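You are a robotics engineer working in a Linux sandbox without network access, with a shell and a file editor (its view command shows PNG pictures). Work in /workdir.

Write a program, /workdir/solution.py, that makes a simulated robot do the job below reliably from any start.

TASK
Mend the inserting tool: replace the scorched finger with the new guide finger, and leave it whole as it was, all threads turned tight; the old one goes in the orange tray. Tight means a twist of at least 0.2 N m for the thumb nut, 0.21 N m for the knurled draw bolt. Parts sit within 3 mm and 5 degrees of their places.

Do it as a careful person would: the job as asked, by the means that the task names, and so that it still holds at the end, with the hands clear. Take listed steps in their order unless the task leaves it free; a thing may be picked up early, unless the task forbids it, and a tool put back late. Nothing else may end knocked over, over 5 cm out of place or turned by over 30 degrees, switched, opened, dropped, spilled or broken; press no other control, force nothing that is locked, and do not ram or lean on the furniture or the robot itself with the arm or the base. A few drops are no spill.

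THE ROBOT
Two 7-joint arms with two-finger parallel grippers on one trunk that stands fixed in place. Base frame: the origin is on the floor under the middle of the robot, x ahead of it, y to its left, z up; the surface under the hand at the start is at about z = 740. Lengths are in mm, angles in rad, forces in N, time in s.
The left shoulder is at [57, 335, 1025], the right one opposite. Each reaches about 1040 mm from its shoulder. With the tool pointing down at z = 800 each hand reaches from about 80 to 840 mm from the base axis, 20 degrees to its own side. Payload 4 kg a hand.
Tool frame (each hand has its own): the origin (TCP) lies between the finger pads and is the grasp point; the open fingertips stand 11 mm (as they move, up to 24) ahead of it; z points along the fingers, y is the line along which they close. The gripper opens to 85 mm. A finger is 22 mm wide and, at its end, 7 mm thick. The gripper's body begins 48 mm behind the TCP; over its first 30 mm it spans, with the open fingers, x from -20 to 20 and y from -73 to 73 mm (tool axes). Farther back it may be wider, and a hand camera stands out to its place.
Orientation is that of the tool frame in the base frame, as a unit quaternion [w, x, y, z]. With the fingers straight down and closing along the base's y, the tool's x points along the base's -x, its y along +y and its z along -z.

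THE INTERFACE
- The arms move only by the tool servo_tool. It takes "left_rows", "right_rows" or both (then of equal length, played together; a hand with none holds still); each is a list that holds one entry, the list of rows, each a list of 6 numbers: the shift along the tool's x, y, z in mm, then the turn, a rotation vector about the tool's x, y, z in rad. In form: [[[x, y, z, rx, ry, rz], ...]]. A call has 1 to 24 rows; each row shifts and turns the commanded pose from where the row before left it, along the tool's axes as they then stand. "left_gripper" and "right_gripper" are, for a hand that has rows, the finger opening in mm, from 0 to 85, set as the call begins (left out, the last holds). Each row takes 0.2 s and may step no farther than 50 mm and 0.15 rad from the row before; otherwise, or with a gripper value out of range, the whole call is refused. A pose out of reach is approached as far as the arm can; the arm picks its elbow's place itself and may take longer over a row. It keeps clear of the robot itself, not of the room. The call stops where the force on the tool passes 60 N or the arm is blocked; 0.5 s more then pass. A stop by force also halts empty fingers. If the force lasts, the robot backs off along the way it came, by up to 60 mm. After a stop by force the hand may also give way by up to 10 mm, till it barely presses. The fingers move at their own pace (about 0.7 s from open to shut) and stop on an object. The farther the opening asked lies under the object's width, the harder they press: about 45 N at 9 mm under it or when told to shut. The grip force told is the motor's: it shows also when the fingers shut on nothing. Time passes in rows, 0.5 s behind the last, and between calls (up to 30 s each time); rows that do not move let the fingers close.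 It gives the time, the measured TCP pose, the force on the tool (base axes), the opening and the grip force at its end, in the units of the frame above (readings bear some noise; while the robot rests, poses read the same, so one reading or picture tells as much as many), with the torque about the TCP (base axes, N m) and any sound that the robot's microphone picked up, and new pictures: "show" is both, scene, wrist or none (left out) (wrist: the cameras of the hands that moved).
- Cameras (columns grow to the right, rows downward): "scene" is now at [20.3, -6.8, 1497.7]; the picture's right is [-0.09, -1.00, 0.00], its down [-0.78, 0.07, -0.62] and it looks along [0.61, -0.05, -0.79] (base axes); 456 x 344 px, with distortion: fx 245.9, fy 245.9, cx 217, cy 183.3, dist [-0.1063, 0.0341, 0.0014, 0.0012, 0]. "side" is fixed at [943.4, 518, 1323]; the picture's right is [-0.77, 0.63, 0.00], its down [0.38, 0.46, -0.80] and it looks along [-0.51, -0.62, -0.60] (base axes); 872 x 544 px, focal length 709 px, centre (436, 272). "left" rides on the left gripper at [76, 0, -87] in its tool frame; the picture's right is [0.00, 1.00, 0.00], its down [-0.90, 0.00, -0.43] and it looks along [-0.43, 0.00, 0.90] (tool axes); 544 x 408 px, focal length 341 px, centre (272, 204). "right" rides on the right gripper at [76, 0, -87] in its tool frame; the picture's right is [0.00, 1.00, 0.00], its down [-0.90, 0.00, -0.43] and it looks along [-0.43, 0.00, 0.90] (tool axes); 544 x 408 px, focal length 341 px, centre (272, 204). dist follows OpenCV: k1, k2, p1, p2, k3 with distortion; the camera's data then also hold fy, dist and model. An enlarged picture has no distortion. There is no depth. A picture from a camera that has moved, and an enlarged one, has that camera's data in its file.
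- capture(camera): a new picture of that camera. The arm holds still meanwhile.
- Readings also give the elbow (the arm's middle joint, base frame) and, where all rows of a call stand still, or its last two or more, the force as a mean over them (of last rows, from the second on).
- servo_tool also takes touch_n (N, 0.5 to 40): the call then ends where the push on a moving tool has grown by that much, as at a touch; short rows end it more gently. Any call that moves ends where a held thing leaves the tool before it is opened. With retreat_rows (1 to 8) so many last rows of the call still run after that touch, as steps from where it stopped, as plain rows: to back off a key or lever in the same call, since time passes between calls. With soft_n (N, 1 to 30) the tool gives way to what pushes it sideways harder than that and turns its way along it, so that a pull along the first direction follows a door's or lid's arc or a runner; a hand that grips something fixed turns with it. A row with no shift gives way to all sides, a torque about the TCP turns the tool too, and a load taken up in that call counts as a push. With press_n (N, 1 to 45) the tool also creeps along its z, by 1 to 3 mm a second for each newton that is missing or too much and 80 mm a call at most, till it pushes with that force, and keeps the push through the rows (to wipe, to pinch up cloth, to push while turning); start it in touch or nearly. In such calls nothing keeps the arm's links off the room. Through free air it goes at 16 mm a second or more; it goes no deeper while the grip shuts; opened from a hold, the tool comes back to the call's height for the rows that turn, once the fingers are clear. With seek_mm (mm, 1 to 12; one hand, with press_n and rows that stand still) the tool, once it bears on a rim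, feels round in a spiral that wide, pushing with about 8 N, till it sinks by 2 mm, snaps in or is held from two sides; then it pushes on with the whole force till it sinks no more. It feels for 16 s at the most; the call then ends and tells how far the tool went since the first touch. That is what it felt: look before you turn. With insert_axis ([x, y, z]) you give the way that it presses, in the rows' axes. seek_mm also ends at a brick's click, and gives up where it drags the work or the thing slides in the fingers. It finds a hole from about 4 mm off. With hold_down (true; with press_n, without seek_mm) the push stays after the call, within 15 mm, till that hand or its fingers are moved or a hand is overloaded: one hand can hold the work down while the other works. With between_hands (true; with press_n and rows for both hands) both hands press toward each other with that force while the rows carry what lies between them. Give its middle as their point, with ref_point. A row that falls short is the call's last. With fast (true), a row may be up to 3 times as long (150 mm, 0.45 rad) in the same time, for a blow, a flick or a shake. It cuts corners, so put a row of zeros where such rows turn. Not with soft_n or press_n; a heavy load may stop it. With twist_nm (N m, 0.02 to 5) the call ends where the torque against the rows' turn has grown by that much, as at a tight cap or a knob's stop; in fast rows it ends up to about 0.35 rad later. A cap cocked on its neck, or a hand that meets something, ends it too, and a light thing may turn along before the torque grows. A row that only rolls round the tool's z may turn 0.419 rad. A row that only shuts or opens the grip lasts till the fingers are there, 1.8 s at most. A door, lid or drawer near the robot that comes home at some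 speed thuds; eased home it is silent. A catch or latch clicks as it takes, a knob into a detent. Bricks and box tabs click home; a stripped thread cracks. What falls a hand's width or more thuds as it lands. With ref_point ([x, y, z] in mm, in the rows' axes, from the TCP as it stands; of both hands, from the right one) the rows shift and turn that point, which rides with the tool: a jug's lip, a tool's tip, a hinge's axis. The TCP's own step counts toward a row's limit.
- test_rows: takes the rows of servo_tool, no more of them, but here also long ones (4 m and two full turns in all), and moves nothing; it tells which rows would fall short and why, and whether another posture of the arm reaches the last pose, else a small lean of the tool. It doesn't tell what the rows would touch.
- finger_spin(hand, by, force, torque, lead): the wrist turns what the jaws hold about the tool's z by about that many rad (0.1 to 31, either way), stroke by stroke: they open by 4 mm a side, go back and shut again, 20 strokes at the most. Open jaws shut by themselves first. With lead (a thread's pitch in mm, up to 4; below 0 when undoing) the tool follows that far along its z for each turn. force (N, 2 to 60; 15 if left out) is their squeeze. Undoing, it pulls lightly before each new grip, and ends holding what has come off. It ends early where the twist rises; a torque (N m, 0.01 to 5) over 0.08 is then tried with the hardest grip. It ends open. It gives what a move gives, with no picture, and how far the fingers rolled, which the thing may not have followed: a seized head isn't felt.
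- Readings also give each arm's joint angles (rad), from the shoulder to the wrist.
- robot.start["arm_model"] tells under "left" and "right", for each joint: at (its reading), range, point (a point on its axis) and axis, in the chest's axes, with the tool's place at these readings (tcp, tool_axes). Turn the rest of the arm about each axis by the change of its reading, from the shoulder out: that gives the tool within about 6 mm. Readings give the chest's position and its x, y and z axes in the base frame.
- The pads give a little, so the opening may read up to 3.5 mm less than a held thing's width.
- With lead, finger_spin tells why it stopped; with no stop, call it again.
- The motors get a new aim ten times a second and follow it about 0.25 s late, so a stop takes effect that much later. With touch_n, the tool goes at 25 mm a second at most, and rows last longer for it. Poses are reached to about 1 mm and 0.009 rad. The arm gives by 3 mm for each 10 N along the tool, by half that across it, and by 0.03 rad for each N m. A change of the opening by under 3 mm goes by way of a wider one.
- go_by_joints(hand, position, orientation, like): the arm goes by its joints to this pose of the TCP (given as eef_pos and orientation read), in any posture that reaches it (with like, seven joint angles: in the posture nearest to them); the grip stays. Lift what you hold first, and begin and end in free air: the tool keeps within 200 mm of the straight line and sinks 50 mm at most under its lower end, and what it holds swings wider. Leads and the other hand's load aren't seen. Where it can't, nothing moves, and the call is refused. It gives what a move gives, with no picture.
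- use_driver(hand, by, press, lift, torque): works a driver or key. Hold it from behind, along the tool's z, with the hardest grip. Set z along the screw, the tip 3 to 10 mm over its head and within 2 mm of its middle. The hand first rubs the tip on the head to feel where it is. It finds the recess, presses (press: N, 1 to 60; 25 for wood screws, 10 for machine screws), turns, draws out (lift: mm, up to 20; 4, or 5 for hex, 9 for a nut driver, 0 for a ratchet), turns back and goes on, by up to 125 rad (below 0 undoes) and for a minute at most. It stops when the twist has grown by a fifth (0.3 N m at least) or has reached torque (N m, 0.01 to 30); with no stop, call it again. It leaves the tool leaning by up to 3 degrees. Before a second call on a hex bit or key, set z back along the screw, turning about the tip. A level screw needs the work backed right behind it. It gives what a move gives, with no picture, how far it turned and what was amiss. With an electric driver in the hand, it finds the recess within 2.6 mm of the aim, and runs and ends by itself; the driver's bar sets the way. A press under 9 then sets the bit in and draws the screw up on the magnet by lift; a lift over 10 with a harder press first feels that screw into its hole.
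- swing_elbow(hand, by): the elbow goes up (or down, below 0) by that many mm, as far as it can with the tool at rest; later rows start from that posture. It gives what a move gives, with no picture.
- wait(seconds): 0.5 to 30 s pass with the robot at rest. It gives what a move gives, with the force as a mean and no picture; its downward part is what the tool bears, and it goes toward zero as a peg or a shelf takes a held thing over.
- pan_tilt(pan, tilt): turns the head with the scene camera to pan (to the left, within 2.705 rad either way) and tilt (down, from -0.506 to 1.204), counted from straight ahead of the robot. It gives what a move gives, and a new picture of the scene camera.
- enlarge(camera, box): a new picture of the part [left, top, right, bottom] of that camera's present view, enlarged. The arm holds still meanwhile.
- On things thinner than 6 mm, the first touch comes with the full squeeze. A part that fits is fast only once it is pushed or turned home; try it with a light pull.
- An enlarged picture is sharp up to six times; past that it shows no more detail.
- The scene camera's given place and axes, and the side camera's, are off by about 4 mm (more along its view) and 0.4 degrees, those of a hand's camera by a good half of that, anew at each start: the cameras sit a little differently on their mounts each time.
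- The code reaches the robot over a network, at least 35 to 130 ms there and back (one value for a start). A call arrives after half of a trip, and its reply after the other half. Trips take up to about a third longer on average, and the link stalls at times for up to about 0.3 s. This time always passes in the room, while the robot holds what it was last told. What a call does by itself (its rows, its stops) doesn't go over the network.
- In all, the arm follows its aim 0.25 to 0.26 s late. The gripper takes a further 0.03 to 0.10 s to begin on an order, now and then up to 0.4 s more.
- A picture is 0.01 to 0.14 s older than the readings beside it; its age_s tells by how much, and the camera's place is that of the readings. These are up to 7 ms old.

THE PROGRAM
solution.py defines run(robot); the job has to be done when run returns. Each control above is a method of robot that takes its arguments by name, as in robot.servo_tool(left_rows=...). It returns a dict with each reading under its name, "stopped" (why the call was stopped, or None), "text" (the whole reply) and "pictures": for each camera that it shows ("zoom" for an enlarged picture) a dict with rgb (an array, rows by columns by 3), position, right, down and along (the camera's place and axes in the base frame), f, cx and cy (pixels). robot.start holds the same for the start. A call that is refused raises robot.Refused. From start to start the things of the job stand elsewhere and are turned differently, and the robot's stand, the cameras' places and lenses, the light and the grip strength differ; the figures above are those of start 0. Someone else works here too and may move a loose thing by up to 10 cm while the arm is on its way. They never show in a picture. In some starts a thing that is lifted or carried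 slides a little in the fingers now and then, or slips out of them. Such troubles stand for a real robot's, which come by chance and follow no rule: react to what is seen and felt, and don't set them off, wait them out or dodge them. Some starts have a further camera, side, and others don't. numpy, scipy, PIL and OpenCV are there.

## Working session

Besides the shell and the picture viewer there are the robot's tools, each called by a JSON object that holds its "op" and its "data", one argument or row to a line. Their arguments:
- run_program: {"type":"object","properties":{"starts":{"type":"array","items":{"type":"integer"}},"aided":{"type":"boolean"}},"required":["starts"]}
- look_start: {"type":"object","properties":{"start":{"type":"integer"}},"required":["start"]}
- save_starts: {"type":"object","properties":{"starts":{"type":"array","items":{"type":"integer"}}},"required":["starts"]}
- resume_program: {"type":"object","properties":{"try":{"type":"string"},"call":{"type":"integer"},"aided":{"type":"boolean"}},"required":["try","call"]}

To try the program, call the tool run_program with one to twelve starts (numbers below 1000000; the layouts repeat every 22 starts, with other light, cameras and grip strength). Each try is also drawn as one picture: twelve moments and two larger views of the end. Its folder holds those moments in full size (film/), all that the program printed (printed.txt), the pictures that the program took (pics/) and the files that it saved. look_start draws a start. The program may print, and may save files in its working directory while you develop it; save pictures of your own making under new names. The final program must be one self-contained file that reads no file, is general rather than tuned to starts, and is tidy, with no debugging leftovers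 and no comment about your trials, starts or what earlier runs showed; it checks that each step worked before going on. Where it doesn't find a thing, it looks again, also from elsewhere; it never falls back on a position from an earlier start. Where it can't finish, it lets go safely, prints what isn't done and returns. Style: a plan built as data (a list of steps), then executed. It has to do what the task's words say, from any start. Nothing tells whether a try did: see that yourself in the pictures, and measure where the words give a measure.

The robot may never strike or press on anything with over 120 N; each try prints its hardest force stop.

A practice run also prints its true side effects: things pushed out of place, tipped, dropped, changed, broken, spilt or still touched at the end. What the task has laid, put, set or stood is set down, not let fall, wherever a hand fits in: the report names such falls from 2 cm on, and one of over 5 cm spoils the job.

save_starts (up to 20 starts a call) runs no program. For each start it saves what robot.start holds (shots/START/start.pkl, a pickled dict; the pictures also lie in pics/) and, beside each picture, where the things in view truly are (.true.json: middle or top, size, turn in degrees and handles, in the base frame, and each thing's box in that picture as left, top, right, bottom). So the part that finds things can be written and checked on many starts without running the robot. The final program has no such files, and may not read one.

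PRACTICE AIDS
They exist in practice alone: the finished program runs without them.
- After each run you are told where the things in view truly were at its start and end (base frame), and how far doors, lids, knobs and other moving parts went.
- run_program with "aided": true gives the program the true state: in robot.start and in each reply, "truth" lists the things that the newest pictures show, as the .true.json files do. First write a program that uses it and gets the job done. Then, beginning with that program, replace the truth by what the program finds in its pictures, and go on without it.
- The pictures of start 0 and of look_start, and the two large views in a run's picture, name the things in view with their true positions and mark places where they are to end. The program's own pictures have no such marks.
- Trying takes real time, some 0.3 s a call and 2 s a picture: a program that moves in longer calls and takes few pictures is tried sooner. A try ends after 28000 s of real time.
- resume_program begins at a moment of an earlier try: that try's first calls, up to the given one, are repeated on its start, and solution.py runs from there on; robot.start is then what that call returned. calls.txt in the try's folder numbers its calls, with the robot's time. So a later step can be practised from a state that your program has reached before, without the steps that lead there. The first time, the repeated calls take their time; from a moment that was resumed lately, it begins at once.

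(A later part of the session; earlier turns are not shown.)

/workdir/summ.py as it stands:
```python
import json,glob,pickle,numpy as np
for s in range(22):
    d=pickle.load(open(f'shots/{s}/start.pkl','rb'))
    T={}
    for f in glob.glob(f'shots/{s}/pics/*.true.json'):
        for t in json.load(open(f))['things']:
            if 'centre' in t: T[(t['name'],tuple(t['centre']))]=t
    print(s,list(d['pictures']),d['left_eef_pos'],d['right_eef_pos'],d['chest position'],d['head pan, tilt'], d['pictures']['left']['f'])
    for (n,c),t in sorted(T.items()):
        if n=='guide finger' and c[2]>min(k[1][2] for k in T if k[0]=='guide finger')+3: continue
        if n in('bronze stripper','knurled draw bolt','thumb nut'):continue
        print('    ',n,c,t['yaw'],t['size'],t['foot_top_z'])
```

```bash
cd /workdir; ls; ls runs; cat src/a_geom.py src/b_arm.py src/dev.py; cat mk.py last.sh mont.py
```

```text
e1.py
e2.py
e3.py
e4.py
e5.py
e6.py
e7.py
explib.py
last.sh
mk.py
mk.sh
mont.py
pics
runs
shots
solution.py
src
start0
summ.py
v
003_start0
004_start0
005_start0
006_start0
007_start0
008_start0
009_start0
010_start0
010_start1
010_start15
010_start6
010_start7
010_start8
011_start0
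012_start0
013_start0
014_start0
015_start0
import numpy as np
from scipy.spatial.transform import Rotation

UP = np.array([0.0, 0.0, 1.0])
STILL = [0.0] * 6


class Trouble(Exception):
    """A step did not do what it was meant to."""


def unit(v):
    return np.asarray(v, float) / np.linalg.norm(v)


def turn(v):
    return Rotation.from_rotvec(v).as_matrix()


def turn_of(R):
    return Rotation.from_matrix(R).as_rotvec()


def heading(a):
    return np.array([np.cos(a), np.sin(a), 0.0])


def bearing(v):
    return float(np.arctan2(v[1], v[0]))


def wrap(a, period=2 * np.pi):
    return (a + period / 2) % period - period / 2


def flat(v):
    return np.array([v[0], v[1], 0.0])


def at(p, z):
    return np.array([p[0], p[1], z], float)


def swing(a, b):
    """The smallest rotation that takes direction a to direction b, as a rotation vector."""
    n = np.cross(a, b)
    s = np.linalg.norm(n)
    return n * (np.arctan2(s, a @ b) / s) if s > 1e-9 else np.zeros(3)


def hand_axes(yaw, tilt=0.0):
    """Fingers down with the camera side towards yaw; a positive tilt leans the wrist that way."""
    x = heading(yaw)
    return np.c_[x, np.cross(-UP, x), -UP] @ turn([0.0, -tilt, 0.0])


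def pad_reach(opening):
    """How far the fingertips stand ahead of the TCP."""
    return np.sqrt(57.15 ** 2 - (opening / 2 - 5.5) ** 2) - 32.6


class Arm:
    """One arm: keeps track of its commanded pose and moves it to poses in the base frame."""

    def __init__(self, robot, side):
        self.robot, self.side = robot, side
        start = robot.start
        model = start["arm_model"][side]
        joints, axes = np.array(model["point"]), np.array(model["axis"])
        self.shoulder = np.array(start["chest position"]) + at(joints[0], joints[1][2])
        self.upper = np.linalg.norm(joints[3] - joints[1])
        self.fore = np.linalg.norm(joints[5] - joints[3])
        self.wrist = np.linalg.norm(np.array(model["tcp"]) - joints[5])
        self.roll_sign = np.sign(axes[6] @ np.array(model["tool_axes"][2]))
        self.outward = 1.0 if side == "left" else -1.0
        self.read(start)
        self.resync()

    def read(self, reply):
        get = lambda name: reply[f"{self.side}_{name}"]
        w, x, y, z = get("orientation")
        self.reply = reply
        self.p, self.R = np.array(get("eef_pos")), Rotation.from_quat([x, y, z, w]).as_matrix()
        self.force = np.array(reply.get(f"{self.side}_mean force", get("force")))
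        self.torque = np.array(get("wrist_torque"))
        self.opening, self.squeeze = get("opening"), get("grasp_force")
        self.joints, self.elbow = np.array(get("joint angles")), np.array(get("elbow"))
        return reply

    def resync(self):
        """Take the commanded pose from the measured one, less what the arm gives under load."""
        push = self.R.T @ self.force if np.linalg.norm(self.force) > 2 else np.zeros(3)
        self.aim_p, self.aim_R = self.p - self.R @ (push * [0.15, 0.15, 0.3]), self.R
        self.fixes = 1

    def posture(self, p, R, swivel=0.35):
        """Spare reach (mm), wrist bend and wrist roll (rad) at a pose, with the elbow up."""
        reach = p - self.wrist * R[:, 2] - self.shoulder
        d = np.linalg.norm(reach)
        u = reach / d
        spare = self.upper + self.fore - d
        along = min((d * d + self.upper ** 2 - self.fore ** 2) / (2 * d), self.upper)
        up = turn(-u * swivel * self.outward) @ unit(UP - u * u[2])
        fore = unit(reach - along * u - np.sqrt(self.upper ** 2 - along ** 2) * up)
        x, y, z = R.T @ fore
        return spare, np.arccos(np.clip(z, -1, 1)), np.arctan2(-y, x)

    def strain(self, p, R):
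        """How awkward a pose is: about 1 where it nears a limit of the arm, far more beyond."""
        spare, bend, roll = self.posture(p, R)
        near = lambda margin, scale: np.exp(np.clip(-margin / scale, -30, 30))
        return (near(spare - 8, 8) + near(330 - spare, 30) + near(1.9 - bend, 0.1)
                + near(bend - 0.4, 0.12) + near(2.6 - abs(roll), 0.25))

    def path(self, p, R, speed):
        """Poses from the commanded one to (p, R), rolling the way that keeps the wrist in range."""
        p0, R0 = self.aim_p, self.aim_R
        lean = swing(R0[:, 2], R[:, 2])
        roll = turn_of((turn(lean) @ R0).T @ R)[2]
        pose = lambda t, roll: (p0 + t * (p - p0), turn(t * lean) @ R0 @ turn([0, 0, t * roll]))

        def winding(roll):
            rolls = np.unwrap([self.posture(*pose(t, roll))[2] for t in np.linspace(0, 1, 13)])
            now = self.roll_sign * self.joints[6]
            return abs(rolls[-1] + 2 * np.pi * round((now - rolls[0]) / (2 * np.pi)))

        if abs(roll) > 0.3:
            roll = min((roll, roll - np.sign(roll) * 2 * np.pi), key=winding)
        n = max(np.linalg.norm(p - p0) / (0.2 * speed), np.hypot(np.linalg.norm(lean), roll) / 0.14, 1)
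        n = int(np.ceil(n))
        return [pose(i / n, roll) for i in range(1, n + 1)]

    def rows_to(self, poses):
        rows, (p0, R0) = [], (self.aim_p, self.aim_R)
        for p, R in poses:
            rows.append([float(v) for v in (*(R0.T @ (p - p0)), *turn_of(R0.T @ R))])
            p0, R0 = p, R
        return rows

    def servo(self, poses, grip=None, **options):
        """Play poses; returns True if the call was stopped or fell short before their end."""
        if grip is not None:
            options[f"{self.side}_gripper"] = float(np.clip(grip, 0, 85))
        for i in range(0, len(poses), 24):
            part = poses[i:i + 24]
            self.read(self.robot.servo_tool(**{f"{self.side}_rows": [self.rows_to(part)]}, **options))
            self.aim_p, self.aim_R = part[-1]
            cut = bool(self.reply["stopped"]) or "out of reach" in self.reply["text"]
            if cut or "press_n" in options or "soft_n" in options:
                self.resync()
            elif np.linalg.norm(self.force) < 2.5:
                self.fixes = min(self.fixes + 1, 5)
                self.aim_p = self.aim_p + (self.p - self.aim_p) / self.fixes
                self.aim_R = turn(turn_of(self.R @ self.aim_R.T) / self.fixes) @ self.aim_R
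            if cut:
                return True
        return False

    def move(self, p, R=None, speed=200, grip=None, rest=0, **options):
        R = self.aim_R if R is None else R
        p = np.asarray(p, float)
        return self.servo(self.path(p, R, speed) + [(p, R)] * rest, grip, **options)

    def go(self, p, R=None, **options):
        """A move through free air that has to arrive."""
        if self.move(p, R, **options) or np.linalg.norm(self.p - p) > 6:
            raise Trouble(f"the {self.side} hand did not get to {np.round(p)}: {self.reply['stopped']}")

    def settle(self, p, R=None, **options):
        """As go, then trims what is left of the error across the table."""
        R = self.aim_R if R is None else R
        self.go(p, R, rest=1, **options)
        for _ in range(2):
            error = flat(self.p - p)
            if np.abs(error).max() < 0.65:
                break
            self.aim_p = p + 0.7 * error
            self.go(p, R, rest=1)

    def grip(self, opening, **options):
        self.servo([(self.aim_p, self.aim_R)], opening, **options)

    def spin(self, **options):
        self.read(self.robot.finger_spin(hand=self.side, **options))
        self.resync()
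        return self.reply["stopped"] or ""


import time, pickle, json
np.set_printoptions(precision=1,suppress=True,linewidth=200)
MODEL=pickle.loads(MODELBYTES)
class Logged:
    def __init__(s,robot):
        s._r=robot;s.start=dict(robot.start);s.Refused=robot.Refused;s.n=0;s.truth=s.start.get('truth')
        s.start.setdefault('arm_model',MODEL)
    def __getattr__(s,name):
        f=getattr(s._r,name)
        def g(**k):
            r=f(**k);s.n+=1
            if r.get('truth'): s.truth=r['truth']
            if name in('enlarge','capture','test_rows'): 
                print(f'  #{s.n} {name}',k.get('camera'),k.get('box'));return r
            h=k.get('hand') or ('left' if 'left_rows' in k else 'right')
            w,x,y,z=r[h+'_orientation'];R=Rotation.from_quat([x,y,z,w]).as_matrix()
            extra=[l[:130] for l in r['text'].split('\n') if not l.startswith(('left_','right_','chest','head','time_s','left joints','right joints'))]
            o={a:(len(b[0]) if a.endswith('rows') else (round(b,2) if isinstance(b,float) else b)) for a,b in k.items() if a!='hand'}
            o=' '.join(f"{a.replace('left_','').replace('right_','')}={b}" for a,b in o.items())
            print(f"  #{s.n} [{r['time_s']}] {name[:5]} {h[0]} {o}: p",np.array(r[h+'_eef_pos']),'lean',np.degrees(R[:2,2]),'yaw %.1f'%np.degrees(np.arctan2(R[1,0],R[0,0])),'F',np.array(r.get(h+'_mean force',r[h+'_force'])),'T',r[h+'_wrist_torque'],'op',r[h+'_opening'],r[h+'_grasp_force'],'j7',r[h+'_joint angles'][6],'el',np.round(r[h+'_elbow']).astype(int),*extra)
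            return r
        return g
def proj(c,P):
    d=np.array(P)-c['position'];z=d@c['along'];return np.array([c['cx']+c['f']*(d@c['right'])/z,c['cy']+c['f']*(d@c['down'])/z])
def zoom(robot,cam,c,P,half):
    u=proj(c,P);H,W=c['rgb'].shape[:2];hh=half*H/W
    u=np.clip(u,[half,hh],[W-half,H-hh])
    return robot.enlarge(camera=cam,box=[int(u[0]-half),int(u[1]-hh),int(u[0]+half),int(u[1]+hh)])
def things(r):
    return [t for t in r.get('truth',[]) if 'centre' in t]
def tell(r,*names):
    for t in things(r):
        if any(n in t['name'] for n in names): print('     T',t['name'],t['centre'],t['yaw'],t['tilt'],t['foot_top_z'])
def find(r,name,near=None):
    c=[t for t in things(r) if name in t['name']]
    if near is not None:c.sort(key=lambda t:np.linalg.norm(np.array(t['centre'][:2])-near[:2]))
    return c[0] if c else None
import sys,pickle
parts=[]
for f in sys.argv[1:]:
    s=open(f).read()
    if 'MODELBYTES' in s: s=s.replace('MODELBYTES',repr(pickle.dumps(pickle.load(open('/workdir/shots/0/start.pkl','rb'))['arm_model'])))
    parts.append(s)
open('/workdir/solution.py','w').write(''.join(parts))
compile(''.join(parts),'solution.py','exec')
#!/bin/bash
# montage of the newest run's own pictures
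cd /workdir; d=$(ls -d runs/* | tail -1); date; cat $d/printed.txt | cut -c1-${3:-260};  python3 mont.py v/a.png ${1:-3} ${2:-0.7} $(ls $d/pics/*.png | grep -v /000_ | sort | tail -${4:-15})
import sys,cv2,numpy as np
def mont(files,out,cols,scale=1.0,labels=None):
    ims=[cv2.imread(f) if isinstance(f,str) else f for f in files]
    ims=[cv2.resize(i,None,fx=scale,fy=scale,interpolation=cv2.INTER_AREA if scale<1 else cv2.INTER_CUBIC) for i in ims]
    h=max(i.shape[0] for i in ims);w=max(i.shape[1] for i in ims)
    rows=(len(ims)+cols-1)//cols
    M=np.zeros((rows*h,cols*w,3),np.uint8)
    for k,i in enumerate(ims):
        r,c=divmod(k,cols);M[r*h:r*h+i.shape[0],c*w:c*w+i.shape[1]]=i
        lab=labels[k] if labels else (files[k][-28:] if isinstance(files[k],str) else str(k))
        cv2.putText(M,lab,(c*w+3,r*h+14),0,0.45,(0,255,255),1)
    cv2.imwrite(out,M)
if __name__=='__main__':
    mont(sys.argv[4:],sys.argv[1],int(sys.argv[2]),float(sys.argv[3]))
```

View /workdir/start0/pics/000_scene.png

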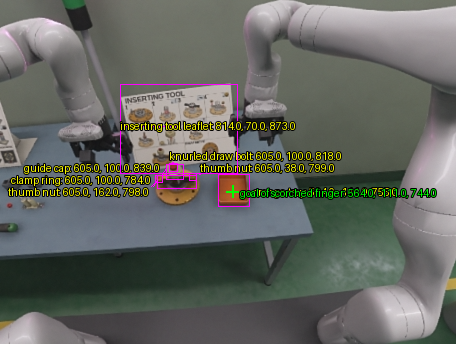

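```bash
cd /workdir; cat e7.py; echo ------; cat e4.py; echo -----; cat runs/011_start0/calls.txt | cut -c1-150 | tail -30; ls runs/012_start0/pics | head -50; ls v
```

```text
def run(robot):
    L=Arm(Logged(robot),'left');L.robot=robot
    robot.capture(camera='side')
    C=np.array([605,100,0.])
    def off():
        t=find(L.reply,'strip');return np.array(t['centre'])-L.p,t['tilt']
    out=[]
    for i in range(12):
        L.grip(0);t0=L.reply['time_s'];o0=off()[0];s=f'{i} op {L.opening} {L.squeeze}:'
        for k,z in enumerate([872,882,892,902]+[890,902]*5):
            L.move(at(C,z),speed=50)
            o,tl=off()
            if np.abs(o-o0).max()>1.3 or L.reply['stopped']:
                s+=f" [k{k} t{L.reply['time_s']-t0:.1f} z{L.p[2]:.0f} d{o-o0} tilt{tl} op{L.opening} {'LOST' if L.reply['stopped'] else ''}]";o0=o
            if L.reply['stopped']:break
        print(s)
        if not L.reply['stopped']: L.move(at(C,855),speed=25,touch_n=4)
        L.grip(26);L.settle(at(C,862))
------
def run(robot):
    L=A(robot,'left');side=robot.capture(camera='side')['pictures']['side']
    C=np.array([605,100,0.]);N=np.array([605,162,0.])
    R=L.R.copy()
    L.grip(33);L.grip(44)
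    L.go(L.p+Z*45,R)
    tell(zoom(robot,'side',side,N+Z*850,120),'bolt')
    R=down(np.radians(-90))   # closing along x, camera to -y
    L.go(C+Z*940,R,grip=72)
    L.go(C+Z*890,R,show='wrist');L.go(C+Z*852,R);L.go(C+Z*852,R)
    L.grip(48)
    tell(zoom(robot,'side',side,C+Z*850,150),'bolt','cap')
    L.go(L.p+Z*35,R,step=10,show='wrist')
    tell(zoom(robot,'side',side,C+Z*850,100),'bolt','cap')
    P=np.array([450,60,0.])
    L.go(P+Z*L.p[2],R);L.go(P+Z*775,R)
    L.go(P+Z*750,R,touch_n=4,step=5)
    L.grip(70)
    L.go(P+Z*900,R,show='wrist')
    L.go(C+Z*900,R,grip=26,show='wrist')
    robot.enlarge(camera='left',box=[182,100,362,235])
    tell(zoom(robot,'side',side,C+Z*810,75),'bolt','cap','strip')
    L.go(C+Z*862,R);L.go(C+Z*862,R)
    L.grip(8)
    tell(zoom(robot,'side',side,C+Z*830,100),'strip')
    L.go(L.p+Z*70,R,step=10,show='wrist')
    tell(zoom(robot,'side',side,C+Z*850,100),'strip')
    P=np.array([450,150,0.])
    L.go(P+Z*L.p[2],R);L.go(P+Z*835,R)
    L.go(P+Z*810,R,touch_n=4,step=5)
    L.grip(40)
    L.go(P+Z*900,R,show='wrist')
    tell(zoom(robot,'side',side,P+Z*770,75),'strip','cap')
    tell(zoom(robot,'side',side,C+Z*800,75),'strip','finger')
-----
22 154.8 s servo_tool
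23 154.9 s enlarge
24 157.2 s servo_tool
25 157.3 s capture
26 158.4 s servo_tool
27 159.4 s servo_tool
28 160.4 s servo_tool
29 160.5 s capture
30 166.0 s servo_tool
31 168.2 s servo_tool
32 169.4 s servo_tool
33 170.4 s servo_tool
34 171.5 s servo_tool
35 173.2 s servo_tool
36 173.3 s enlarge
37 174.7 s servo_tool
38 174.9 s enlarge
39 176.5 s servo_tool
40 177.9 s servo_tool
41 179.3 s servo_tool
42 180.4 s servo_tool
43 181.9 s servo_tool
44 183.7 s servo_tool
45 183.8 s enlarge
46 183.9 s enlarge
47 185.0 s servo_tool
48 186.0 s servo_tool
49 187.0 s servo_tool
50 187.1 s enlarge
51 189.1 s servo_tool
062_side.json
062_side.png
063_left.json
063_left.png
064_left.json
064_left.png
065_left.json
065_left.png
066_left.json
066_left.png
067_left.json
067_left.png
068_left.json
068_left.png
070_left.json
070_left.png
071_left.json
071_left.png
072_left.json
072_left.png
073_left.json
073_left.png
074_left.json
074_left.png
075_left.json
075_left.png
076_left.json
076_left.png
077_left.json
077_left.png
078_zoom.json
078_zoom.png
a.png
scenes1.png
scenes2.png
```

```bash
cd /workdir; cat shots/0/pics/000_scene.true.json 2>/dev/null | head -150; ls shots/0 shots/0/pics; python3 summ.py
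```

```text
{"time_s": 0.0, "things": [{"name": "guide finger", "centre": [605.0, 80.0, 797.0], "size": [11.0, 7.0, 77.0], "yaw": -90.0, "tilt": 0, "foot_top_z": [758.0, 836.0]}, {"name": "guide finger", "centre": [622.0, 90.0, 797.0], "size": [11.0, 7.0, 77.0], "yaw": -30.0, "tilt": 0, "foot_top_z": [758.0, 836.0]}, {"name": "guide finger", "centre": [622.0, 110.0, 797.0], "size": [11.0, 7.0, 77.0], "yaw": 30.0, "tilt": 0, "foot_top_z": [758.0, 836.0]}, {"name": "guide finger", "centre": [605.0, 120.0, 797.0], "size": [11.0, 7.0, 77.0], "yaw": 90.0, "tilt": 0, "foot_top_z": [758.0, 836.0]}, {"name": "guide finger", "centre": [665.0, -110.0, 783.0], "size": [11.0, 7.0, 77.0], "yaw": -90.0, "tilt": 0, "foot_top_z": [744.0, 822.0]}, {"name": "guide finger", "centre": [588.0, 90.0, 797.0], "size": [11.0, 7.0, 77.0], "yaw": -150.0, "tilt": 0, "foot_top_z": [758.0, 836.0]}, {"name": "clamp ring", "centre": [605.0, 100.0, 784.0], "size": [144.0, 59.0, 12.0], "yaw": -90.0, "tilt": 0, "foot_top_z": [778.0, 790.0], "box": [157, 175, 196, 188]}, {"name": "bronze stripper", "centre": [605.0, 100.0, 814.0], "size": [34.0, 34.0, 71.0], "yaw": -90.0, "tilt": 0, "foot_top_z": [778.0, 849.0]}, {"name": "guide cap", "centre": [605.0, 100.0, 839.0], "size": [56.0, 56.0, 21.0], "yaw": -90.0, "tilt": 0, "foot_top_z": [829.0, 850.0], "box": [166, 164, 183, 179]}, {"name": "thumb nut", "centre": [605.0, 162.0, 798.0], "size": [26.0, 26.0, 17.0], "yaw": -90.0, "tilt": 0, "foot_top_z": [790.0, 807.0], "box": [155, 175, 162, 182]}, {"name": "thumb nut", "centre": [605.0, 38.0, 799.0], "size": [26.0, 26.0, 17.0], "yaw": -90.0, "tilt": 0, "foot_top_z": [790.0, 807.0], "box": [189, 173, 196, 180]}, {"name": "knurled draw bolt", "centre": [605.0, 100.0, 818.0], "size": [28.0, 28.0, 97.0], "yaw": -90.0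, "tilt": 0, "foot_top_z": [770.0, 867.0], "box": [169, 163, 177, 171]}, {"name": "scorched finger", "centre": [588.0, 110.0, 797.0], "size": [11.0, 7.0, 77.0], "yaw": 150.0, "tilt": 0, "foot_top_z": [758.0, 836.0]}, {"name": "orange tray", "top": [564.0, -111.0, 744.0], "size": [122.0, 102.0], "yaw": -5.0}, {"name": "orange tray", "centre": [564.0, -111.0, 755.0], "size": [130.0, 110.0, 30.0], "yaw": -5.0, "tilt": 0, "foot_top_z": [740.0, 770.0], "box": [218, 174, 249, 206]}, {"name": "inserting tool leaflet", "centre": [814.0, 70.0, 873.0], "size": [420.0, 193.0, 265.0], "yaw": -83.0, "tilt": 0, "foot_top_z": [740.0, 1005.0], "box": [120, 84, 237, 173]}]}shots/0:
pics
start.pkl

shots/0/pics:
000_left.json
000_left.png
000_left.true.json
000_right.json
000_right.png
000_right.true.json
000_scene.json
000_scene.png
000_scene.true.json
000_side.json
000_side.png
000_side.true.json
0 ['scene', 'right', 'left', 'side'] [484.3, 246.8, 1031.2] [521.4, -152.3, 1031.1] [-0.1, 0.0, 1024.7] [-0.089, 0.906] 340.9
     clamp ring (605.0, 100.0, 784.0) -90.0 [144.0, 59.0, 12.0] [778.0, 790.0]
     guide cap (605.0, 100.0, 839.0) -90.0 [56.0, 56.0, 21.0] [829.0, 850.0]
     guide finger (665.0, -110.0, 783.0) -90.0 [11.0, 7.0, 77.0] [744.0, 822.0]
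     inserting tool leaflet (814.0, 70.0, 873.0) -83.0 [420.0, 193.0, 265.0] [740.0, 1005.0]
     orange tray (564.0, -111.0, 755.0) -5.0 [130.0, 110.0, 30.0] [740.0, 770.0]
     scorched finger (588.0, 110.0, 797.0) 150.0 [11.0, 7.0, 77.0] [758.0, 836.0]
1 ['scene', 'right', 'left', 'side'] [426.3, 172.0, 1080.2] [496.3, -221.6, 1055.0] [-0.0, 0.1, 1024.8] [-0.112, 0.948] 340.9
     clamp ring (555.0, 50.0, 784.0) -90.0 [144.0, 59.0, 12.0] [778.0, 790.0]
     guide cap (555.0, 50.0, 839.0) -90.0 [56.0, 56.0, 21.0] [829.0, 850.0]
     guide finger (615.0, -160.0, 783.0) -90.0 [11.0, 7.0, 77.0] [744.0, 822.0]
     inserting tool leaflet (776.0, 27.0, 873.0) -78.0 [420.0, 193.0, 265.0] [740.0, 1005.0]
     orange tray (500.0, -93.0, 755.0) -10.0 [130.0, 110.0, 30.0] [740.0, 770.0]
     scorched finger (538.0, 60.0, 797.0) 150.0 [11.0, 7.0, 77.0] [758.0, 836.0]
2 ['scene', 'right', 'left', 'side'] [498.6, 563.4, 1026.1] [451.7, 86.4, 1049.9] [-0.0, -0.0, 1024.7] [0.871, 0.887] 340.9
     clamp ring (455.0, 650.0, 784.0) -90.0 [144.0, 59.0, 12.0] [778.0, 790.0]
     guide cap (455.0, 650.0, 839.0) -90.0 [56.0, 56.0, 21.0] [829.0, 850.0]
     guide finger (515.0, 440.0, 783.0) -90.0 [11.0, 7.0, 77.0] [744.0, 822.0]
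     inserting tool leaflet (722.0, 699.0, 873.0) -96.0 [420.0, 193.0, 265.0] [740.0, 1005.0]
     orange tray (385.0, 330.0, 755.0) -90.0 [130.0, 110.0, 30.0] [740.0, 770.0]
     scorched finger (437.0, 660.0, 797.0) 150.0 [11.0, 7.0, 77.0] [758.0, 836.0]
3 ['scene', 'right', 'left', 'side'] [486.9, 578.7, 1071.4] [374.2, 37.6, 1034.9] [-0.1, 0.2, 1024.8] [0.634, 0.911] 340.9
     clamp ring (455.0, 650.0, 784.0) -90.0 [144.0, 59.0, 12.0] [778.0, 790.0]
     guide cap (455.0, 650.0, 839.0) -90.0 [56.0, 56.0, 21.0] [829.0, 850.0]
     guide finger (515.0, 440.0, 783.0) -90.0 [11.0, 7.0, 77.0] [744.0, 822.0]
     inserting tool leaflet (656.0, 640.0, 873.0) -89.0 [420.0, 193.0, 265.0] [740.0, 1005.0]
     orange tray (385.0, 330.0, 755.0) -90.0 [130.0, 110.0, 30.0] [740.0, 770.0]
     scorched finger (438.0, 660.0, 797.0) 150.0 [11.0, 7.0, 77.0] [758.0, 836.0]
4 ['scene', 'right', 'left', 'side'] [419.0, 189.3, 1070.4] [444.7, -117.8, 1045.3] [0.0, 0.0, 1024.6] [-0.159, 0.955] 340.9
     clamp ring (711.0, 67.0, 784.0) -135.0 [144.0, 59.0, 12.0] [778.0, 790.0]
     guide cap (711.0, 67.0, 839.0) -135.0 [56.0, 56.0, 21.0] [829.0, 850.0]
     guide finger (605.0, -124.0, 783.0) -135.0 [11.0, 7.0, 77.0] [744.0, 822.0]
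     orange tray (435.0, -110.0, 755.0) -135.0 [130.0, 110.0, 30.0] [740.0, 770.0]
     scorched finger (705.0, 86.0, 797.0) 105.0 [11.0, 7.0, 77.0] [758.0, 836.0]
5 ['scene', 'right', 'left', 'side'] [426.9, 170.6, 1107.5] [500.8, -212.1, 1007.5] [0.2, -0.0, 1025.0] [-0.08, 1.063] 340.9
     clamp ring (711.0, 67.0, 784.0) -135.0 [144.0, 59.0, 12.0] [778.0, 790.0]
     guide cap (711.0, 67.0, 839.0) -135.0 [56.0, 56.0, 21.0] [829.0, 850.0]
     guide finger (605.0, -124.0, 783.0) -135.0 [11.0, 7.0, 77.0] [744.0, 822.0]
     inserting tool leaflet (870.0, -103.0, 873.0) -145.0 [420.0, 193.0, 265.0] [740.0, 1005.0]
     orange tray (435.0, -110.0, 755.0) -135.0 [130.0, 110.0, 30.0] [740.0, 770.0]
     scorched finger (705.0, 86.0, 797.0) 105.0 [11.0, 7.0, 77.0] [758.0, 836.0]
6 ['scene', 'right', 'left', 'side'] [452.0, 301.8, 1102.7] [446.4, -109.7, 1099.1] [0.1, 0.0, 1024.9] [-0.101, 0.979] 340.9
     clamp ring (505.0, 100.0, 784.0) -90.0 [144.0, 59.0, 12.0] [778.0, 790.0]
     guide cap (505.0, 100.0, 839.0) -90.0 [56.0, 56.0, 21.0] [829.0, 850.0]
     guide finger (565.0, -110.0, 783.0) -90.0 [11.0, 7.0, 77.0] [744.0, 822.0]
     inserting tool leaflet (741.0, -18.0, 873.0) -74.0 [420.0, 193.0, 265.0] [740.0, 1005.0]
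     orange tray (476.0, -119.0, 755.0) -175.0 [130.0, 110.0, 30.0] [740.0, 770.0]
     scorched finger (488.0, 110.0, 797.0) 150.0 [11.0, 7.0, 77.0] [758.0, 836.0]
7 ['scene', 'right', 'left', 'side'] [477.2, 260.5, 1030.1] [505.0, -201.1, 1017.0] [-0.0, -0.0, 1024.9] [0.017, 0.899] 340.9
     clamp ring (655.0, 50.0, 784.0) -90.0 [144.0, 59.0, 12.0] [778.0, 790.0]
     guide cap (655.0, 50.0, 839.0) -90.0 [56.0, 56.0, 21.0] [829.0, 850.0]
     guide finger (715.0, -160.0, 783.0) -90.0 [11.0, 7.0, 77.0] [744.0, 822.0]
     orange tray (582.0, -88.0, 755.0) -21.0 [130.0, 110.0, 30.0] [740.0, 770.0]
     scorched finger (638.0, 60.0, 797.0) 150.0 [11.0, 7.0, 77.0] [758.0, 836.0]
     through screw (615.0, 607.0, 784.0) -90.0 [9.0, 9.0, 80.0] [744.0, 824.0]
8 ['scene', 'right', 'left', 'side'] [442.7, 124.9, 1105.3] [498.6, -216.2, 1011.7] [-0.1, 0.1, 1024.7] [-0.117, 0.885] 340.9
     clamp ring (605.0, 0.0, 784.0) -90.0 [144.0, 59.0, 12.0] [778.0, 790.0]
     guide cap (605.0, 0.0, 839.0) -90.0 [56.0, 56.0, 21.0] [829.0, 850.0]
     guide finger (665.0, -210.0, 783.0) -90.0 [11.0, 7.0, 77.0] [744.0, 822.0]
     inserting tool leaflet (846.0, -93.0, 873.0) -104.0 [420.0, 193.0, 265.0] [740.0, 1005.0]
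     orange tray (578.0, -187.0, 755.0) 83.0 [130.0, 110.0, 30.0] [740.0, 770.0]
     scorched finger (588.0, 10.0, 797.0) 150.0 [11.0, 7.0, 77.0] [758.0, 836.0]
9 ['scene', 'right', 'left', 'side'] [472.7, 267.8, 1037.4] [526.7, -134.2, 1022.9] [0.0, 0.0, 1024.8] [-0.127, 0.942] 340.9
     clamp ring (711.0, 67.0, 784.0) -135.0 [144.0, 59.0, 12.0] [778.0, 790.0]
     guide cap (711.0, 67.0, 839.0) -135.0 [56.0, 56.0, 21.0] [829.0, 850.0]
     guide finger (605.0, -124.0, 783.0) -135.0 [11.0, 7.0, 77.0] [744.0, 822.0]
     inserting tool leaflet (848.0, -142.0, 873.0) -145.0 [420.0, 193.0, 265.0] [740.0, 1005.0]
     orange tray (435.0, -110.0, 755.0) -135.0 [130.0, 110.0, 30.0] [740.0, 770.0]
     scorched finger (705.0, 86.0, 797.0) 105.0 [11.0, 7.0, 77.0] [758.0, 836.0]
10 ['scene', 'right', 'left', 'side'] [497.9, 218.2, 1041.6] [425.4, -175.5, 1076.1] [-0.1, 0.0, 1024.7] [-0.028, 0.833] 340.9
     clamp ring (711.0, 67.0, 784.0) -135.0 [144.0, 59.0, 12.0] [778.0, 790.0]
     guide cap (711.0, 67.0, 839.0) -135.0 [56.0, 56.0, 21.0] [829.0, 850.0]
     guide finger (605.0, -124.0, 783.0) -135.0 [11.0, 7.0, 77.0] [744.0, 822.0]
     orange tray (435.0, -110.0, 755.0) -135.0 [130.0, 110.0, 30.0] [740.0, 770.0]
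     scorched finger (705.0, 86.0, 797.0) 105.0 [11.0, 7.0, 77.0] [758.0, 836.0]
11 ['scene', 'right', 'left', 'side'] [487.7, 240.1, 1045.1] [433.1, -154.6, 1086.6] [0.2, 0.2, 1024.8] [0.061, 0.963] 340.9
     clamp ring (711.0, 67.0, 784.0) -135.0 [144.0, 59.0, 12.0] [778.0, 790.0]
     guide cap (711.0, 67.0, 839.0) -135.0 [56.0, 56.0, 21.0] [829.0, 850.0]
     guide finger (605.0, -124.0, 783.0) -135.0 [11.0, 7.0, 77.0] [744.0, 822.0]
     orange tray (435.0, -110.0, 755.0) -135.0 [130.0, 110.0, 30.0] [740.0, 770.0]
     scorched finger (705.0, 86.0, 797.0) 105.0 [11.0, 7.0, 77.0] [758.0, 836.0]
12 ['scene', 'right', 'left', 'side'] [463.0, 285.2, 1065.3] [445.2, -114.5, 1093.0] [0.1, -0.1, 1024.9] [-0.082, 0.937] 340.9
     clamp ring (711.0, 67.0, 784.0) -135.0 [144.0, 59.0, 12.0] [778.0, 790.0]
     guide cap (711.0, 67.0, 839.0) -135.0 [56.0, 56.0, 21.0] [829.0, 850.0]
     guide finger (605.0, -124.0, 783.0) -135.0 [11.0, 7.0, 77.0] [744.0, 822.0]
     orange tray (435.0, -110.0, 755.0) -135.0 [130.0, 110.0, 30.0] [740.0, 770.0]
     scorched finger (705.0, 86.0, 797.0) 105.0 [11.0, 7.0, 77.0] [758.0, 836.0]
13 ['scene', 'right', 'left', 'side'] [412.0, 576.1, 1028.7] [375.0, 29.2, 1093.8] [-0.0, -0.0, 1024.9] [0.539, 0.742] 340.9
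     clamp ring (505.0, 600.0, 784.0) -90.0 [144.0, 59.0, 12.0] [778.0, 790.0]
     guide cap (505.0, 600.0, 839.0) -90.0 [56.0, 56.0, 21.0] [829.0, 850.0]
     guide finger (565.0, 390.0, 783.0) -90.0 [11.0, 7.0, 77.0] [744.0, 822.0]
     inserting tool leaflet (757.0, 518.0, 873.0) -91.0 [420.0, 193.0, 265.0] [740.0, 1005.0]
     orange tray (463.0, 387.0, 755.0) -52.0 [130.0, 110.0, 30.0] [740.0, 770.0]
     scorched finger (488.0, 610.0, 797.0) 150.0 [11.0, 7.0, 77.0] [758.0, 836.0]
14 ['scene', 'right', 'left', 'side'] [417.4, 192.7, 1078.3] [422.0, -182.8, 1074.1] [-0.0, -0.0, 1024.6] [-0.117, 0.939] 340.9
     clamp ring (711.0, 67.0, 784.0) -135.0 [144.0, 59.0, 12.0] [778.0, 790.0]
     guide cap (711.0, 67.0, 839.0) -135.0 [56.0, 56.0, 21.0] [829.0, 850.0]
     guide finger (605.0, -124.0, 783.0) -135.0 [11.0, 7.0, 77.0] [744.0, 822.0]
     orange tray (435.0, -110.0, 755.0) -135.0 [130.0, 110.0, 30.0] [740.0, 770.0]
     scorched finger (705.0, 86.0, 797.0) 105.0 [11.0, 7.0, 77.0] [758.0, 836.0]
15 ['scene', 'right', 'left', 'side'] [446.1, 365.3, 1101.1] [375.0, -29.8, 1080.7] [-0.0, 0.0, 1024.8] [-0.059, 1.038] 340.9
     clamp ring (455.0, 150.0, 784.0) -90.0 [144.0, 59.0, 12.0] [778.0, 790.0]
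     guide cap (455.0, 150.0, 839.0) -90.0 [56.0, 56.0, 21.0] [829.0, 850.0]
     guide finger (515.0, -60.0, 783.0) -90.0 [11.0, 7.0, 77.0] [744.0, 822.0]
     inserting tool leaflet (663.0, 137.0, 873.0) -94.0 [420.0, 193.0, 265.0] [740.0, 1005.0]
     orange tray (385.0, -170.0, 755.0) -90.0 [130.0, 110.0, 30.0] [740.0, 770.0]
     scorched finger (438.0, 160.0, 797.0) 150.0 [11.0, 7.0, 77.0] [758.0, 836.0]
16 ['scene', 'right', 'left', 'side'] [477.5, 260.1, 1070.4] [525.1, -139.7, 1010.1] [0.0, -0.0, 1025.0] [0.082, 0.99] 340.9
     clamp ring (711.0, 67.0, 784.0) -135.0 [144.0, 59.0, 12.0] [778.0, 790.0]
     guide cap (711.0, 67.0, 839.0) -135.0 [56.0, 56.0, 21.0] [829.0, 850.0]
     guide finger (605.0, -124.0, 783.0) -135.0 [11.0, 7.0, 77.0] [744.0, 822.0]
     inserting tool leaflet (925.0, -129.0, 873.0) -134.0 [420.0, 193.0, 265.0] [740.0, 1005.0]
     orange tray (435.0, -110.0, 755.0) -135.0 [130.0, 110.0, 30.0] [740.0, 770.0]
17 ['scene', 'right', 'left', 'side'] [430.6, 331.9, 1068.7] [374.6, -36.2, 1088.9] [-0.1, -0.0, 1024.7] [0.332, 0.969] 340.9
     clamp ring (455.0, 150.0, 784.0) -90.0 [144.0, 59.0, 12.0] [778.0, 790.0]
     guide cap (455.0, 150.0, 839.0) -90.0 [56.0, 56.0, 21.0] [829.0, 850.0]
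     guide finger (515.0, -60.0, 783.0) -90.0 [11.0, 7.0, 77.0] [744.0, 822.0]
     inserting tool leaflet (719.0, 210.0, 873.0) -103.0 [420.0, 193.0, 265.0] [740.0, 1005.0]
     orange tray (400.0, -23.0, 755.0) -168.0 [130.0, 110.0, 30.0] [740.0, 770.0]
     scorched finger (438.0, 160.0, 797.0) 150.0 [11.0, 7.0, 77.0] [758.0, 836.0]
18 ['scene', 'right', 'left', 'side'] [497.4, 218.8, 1058.2] [521.2, -153.4, 1036.2] [-0.0, -0.3, 1024.8] [-0.119, 0.948] 340.9
     clamp ring (711.0, 67.0, 784.0) -135.0 [144.0, 59.0, 12.0] [778.0, 790.0]
     guide cap (711.0, 67.0, 839.0) -135.0 [56.0, 56.0, 21.0] [829.0, 850.0]
     guide finger (605.0, -124.0, 783.0) -135.0 [11.0, 7.0, 77.0] [744.0, 822.0]
     orange tray (435.0, -110.0, 755.0) -135.0 [130.0, 110.0, 30.0] [740.0, 770.0]
     scorched finger (705.0, 86.0, 797.0) 105.0 [11.0, 7.0, 77.0] [758.0, 836.0]
19 ['scene', 'right', 'left', 'side'] [434.6, 150.5, 1053.2] [485.4, -244.7, 1065.4] [0.0, -0.1, 1024.8] [-0.225, 1.065] 340.9
     clamp ring (555.0, 50.0, 784.0) -90.0 [144.0, 59.0, 12.0] [778.0, 790.0]
     guide cap (555.0, 50.0, 839.0) -90.0 [56.0, 56.0, 21.0] [829.0, 850.0]
     guide finger (615.0, -160.0, 783.0) -90.0 [11.0, 7.0, 77.0] [744.0, 822.0]
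     orange tray (610.0, -260.0, 757.0) 98.0 [130.0, 110.0, 30.0] [740.0, 773.0]
     scorched finger (538.0, 60.0, 797.0) 150.0 [11.0, 7.0, 77.0] [758.0, 836.0]
20 ['scene', 'right', 'left', 'side'] [405.8, 216.3, 1088.7] [530.7, -116.6, 1029.1] [0.1, -0.1, 1024.9] [-0.044, 0.81] 340.9
     clamp ring (705.0, 100.0, 784.0) -90.0 [144.0, 59.0, 12.0] [778.0, 790.0]
     guide cap (705.0, 100.0, 839.0) -90.0 [56.0, 56.0, 21.0] [829.0, 850.0]
     guide finger (765.0, -110.0, 783.0) -90.0 [11.0, 7.0, 77.0] [744.0, 822.0]
     orange tray (770.0, -208.0, 758.0) 82.0 [130.0, 110.0, 30.0] [740.0, 776.0]
     scorched finger (688.0, 110.0, 797.0) 150.0 [11.0, 7.0, 77.0] [758.0, 836.0]
21 ['scene', 'right', 'left', 'side'] [374.4, -39.5, 1042.2] [390.6, -525.9, 1108.6] [-0.0, -0.1, 1024.8] [-0.838, 0.934] 340.9
     clamp ring (650.0, -405.0, 784.0) 180.0 [144.0, 59.0, 12.0] [778.0, 790.0]
     guide cap (650.0, -405.0, 839.0) 180.0 [56.0, 56.0, 21.0] [829.0, 850.0]
     guide finger (440.0, -465.0, 783.0) 180.0 [11.0, 7.0, 77.0] [744.0, 822.0]
     inserting tool leaflet (710.0, -649.0, 873.0) -175.0 [420.0, 193.0, 265.0] [740.0, 1005.0]
     orange tray (460.0, -356.0, 755.0) -17.0 [130.0, 110.0, 30.0] [740.0, 770.0]
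     scorched finger (660.0, -388.0, 797.0) 60.0 [11.0, 7.0, 77.0] [758.0, 836.0]
```

```bash
cd /workdir; ls runs/011_start0/pics runs/007_start0/pics runs/003_start0/pics runs/004_start0/pics| grep png | tr '\n' ' '; python3 mont.py v/a.png 3 0.9 runs/012_start0/pics/0{63,66,70,74,77}_left.png runs/012_start0/pics/078_zoom.png
```

```text
000_left.png 000_right.png 000_scene.png 000_side.png 001_zoom.png 002_zoom.png 003_zoom.png 004_zoom.png 005_scene.png 006_zoom.png 000_left.png 000_right.png 000_scene.png 000_side.png 001_left.png 002_zoom.png 003_zoom.png 004_zoom.png 005_zoom.png 000_left.png 000_right.png 000_scene.png 000_side.png 011_zoom.png 015_zoom.png 018_zoom.png 037_side.png 041_left.png 045_zoom.png 046_left.png 048_zoom.png 053_left.png 054_left.png 055_zoom.png 056_zoom.png 061_zoom.png 062_left.png 
```

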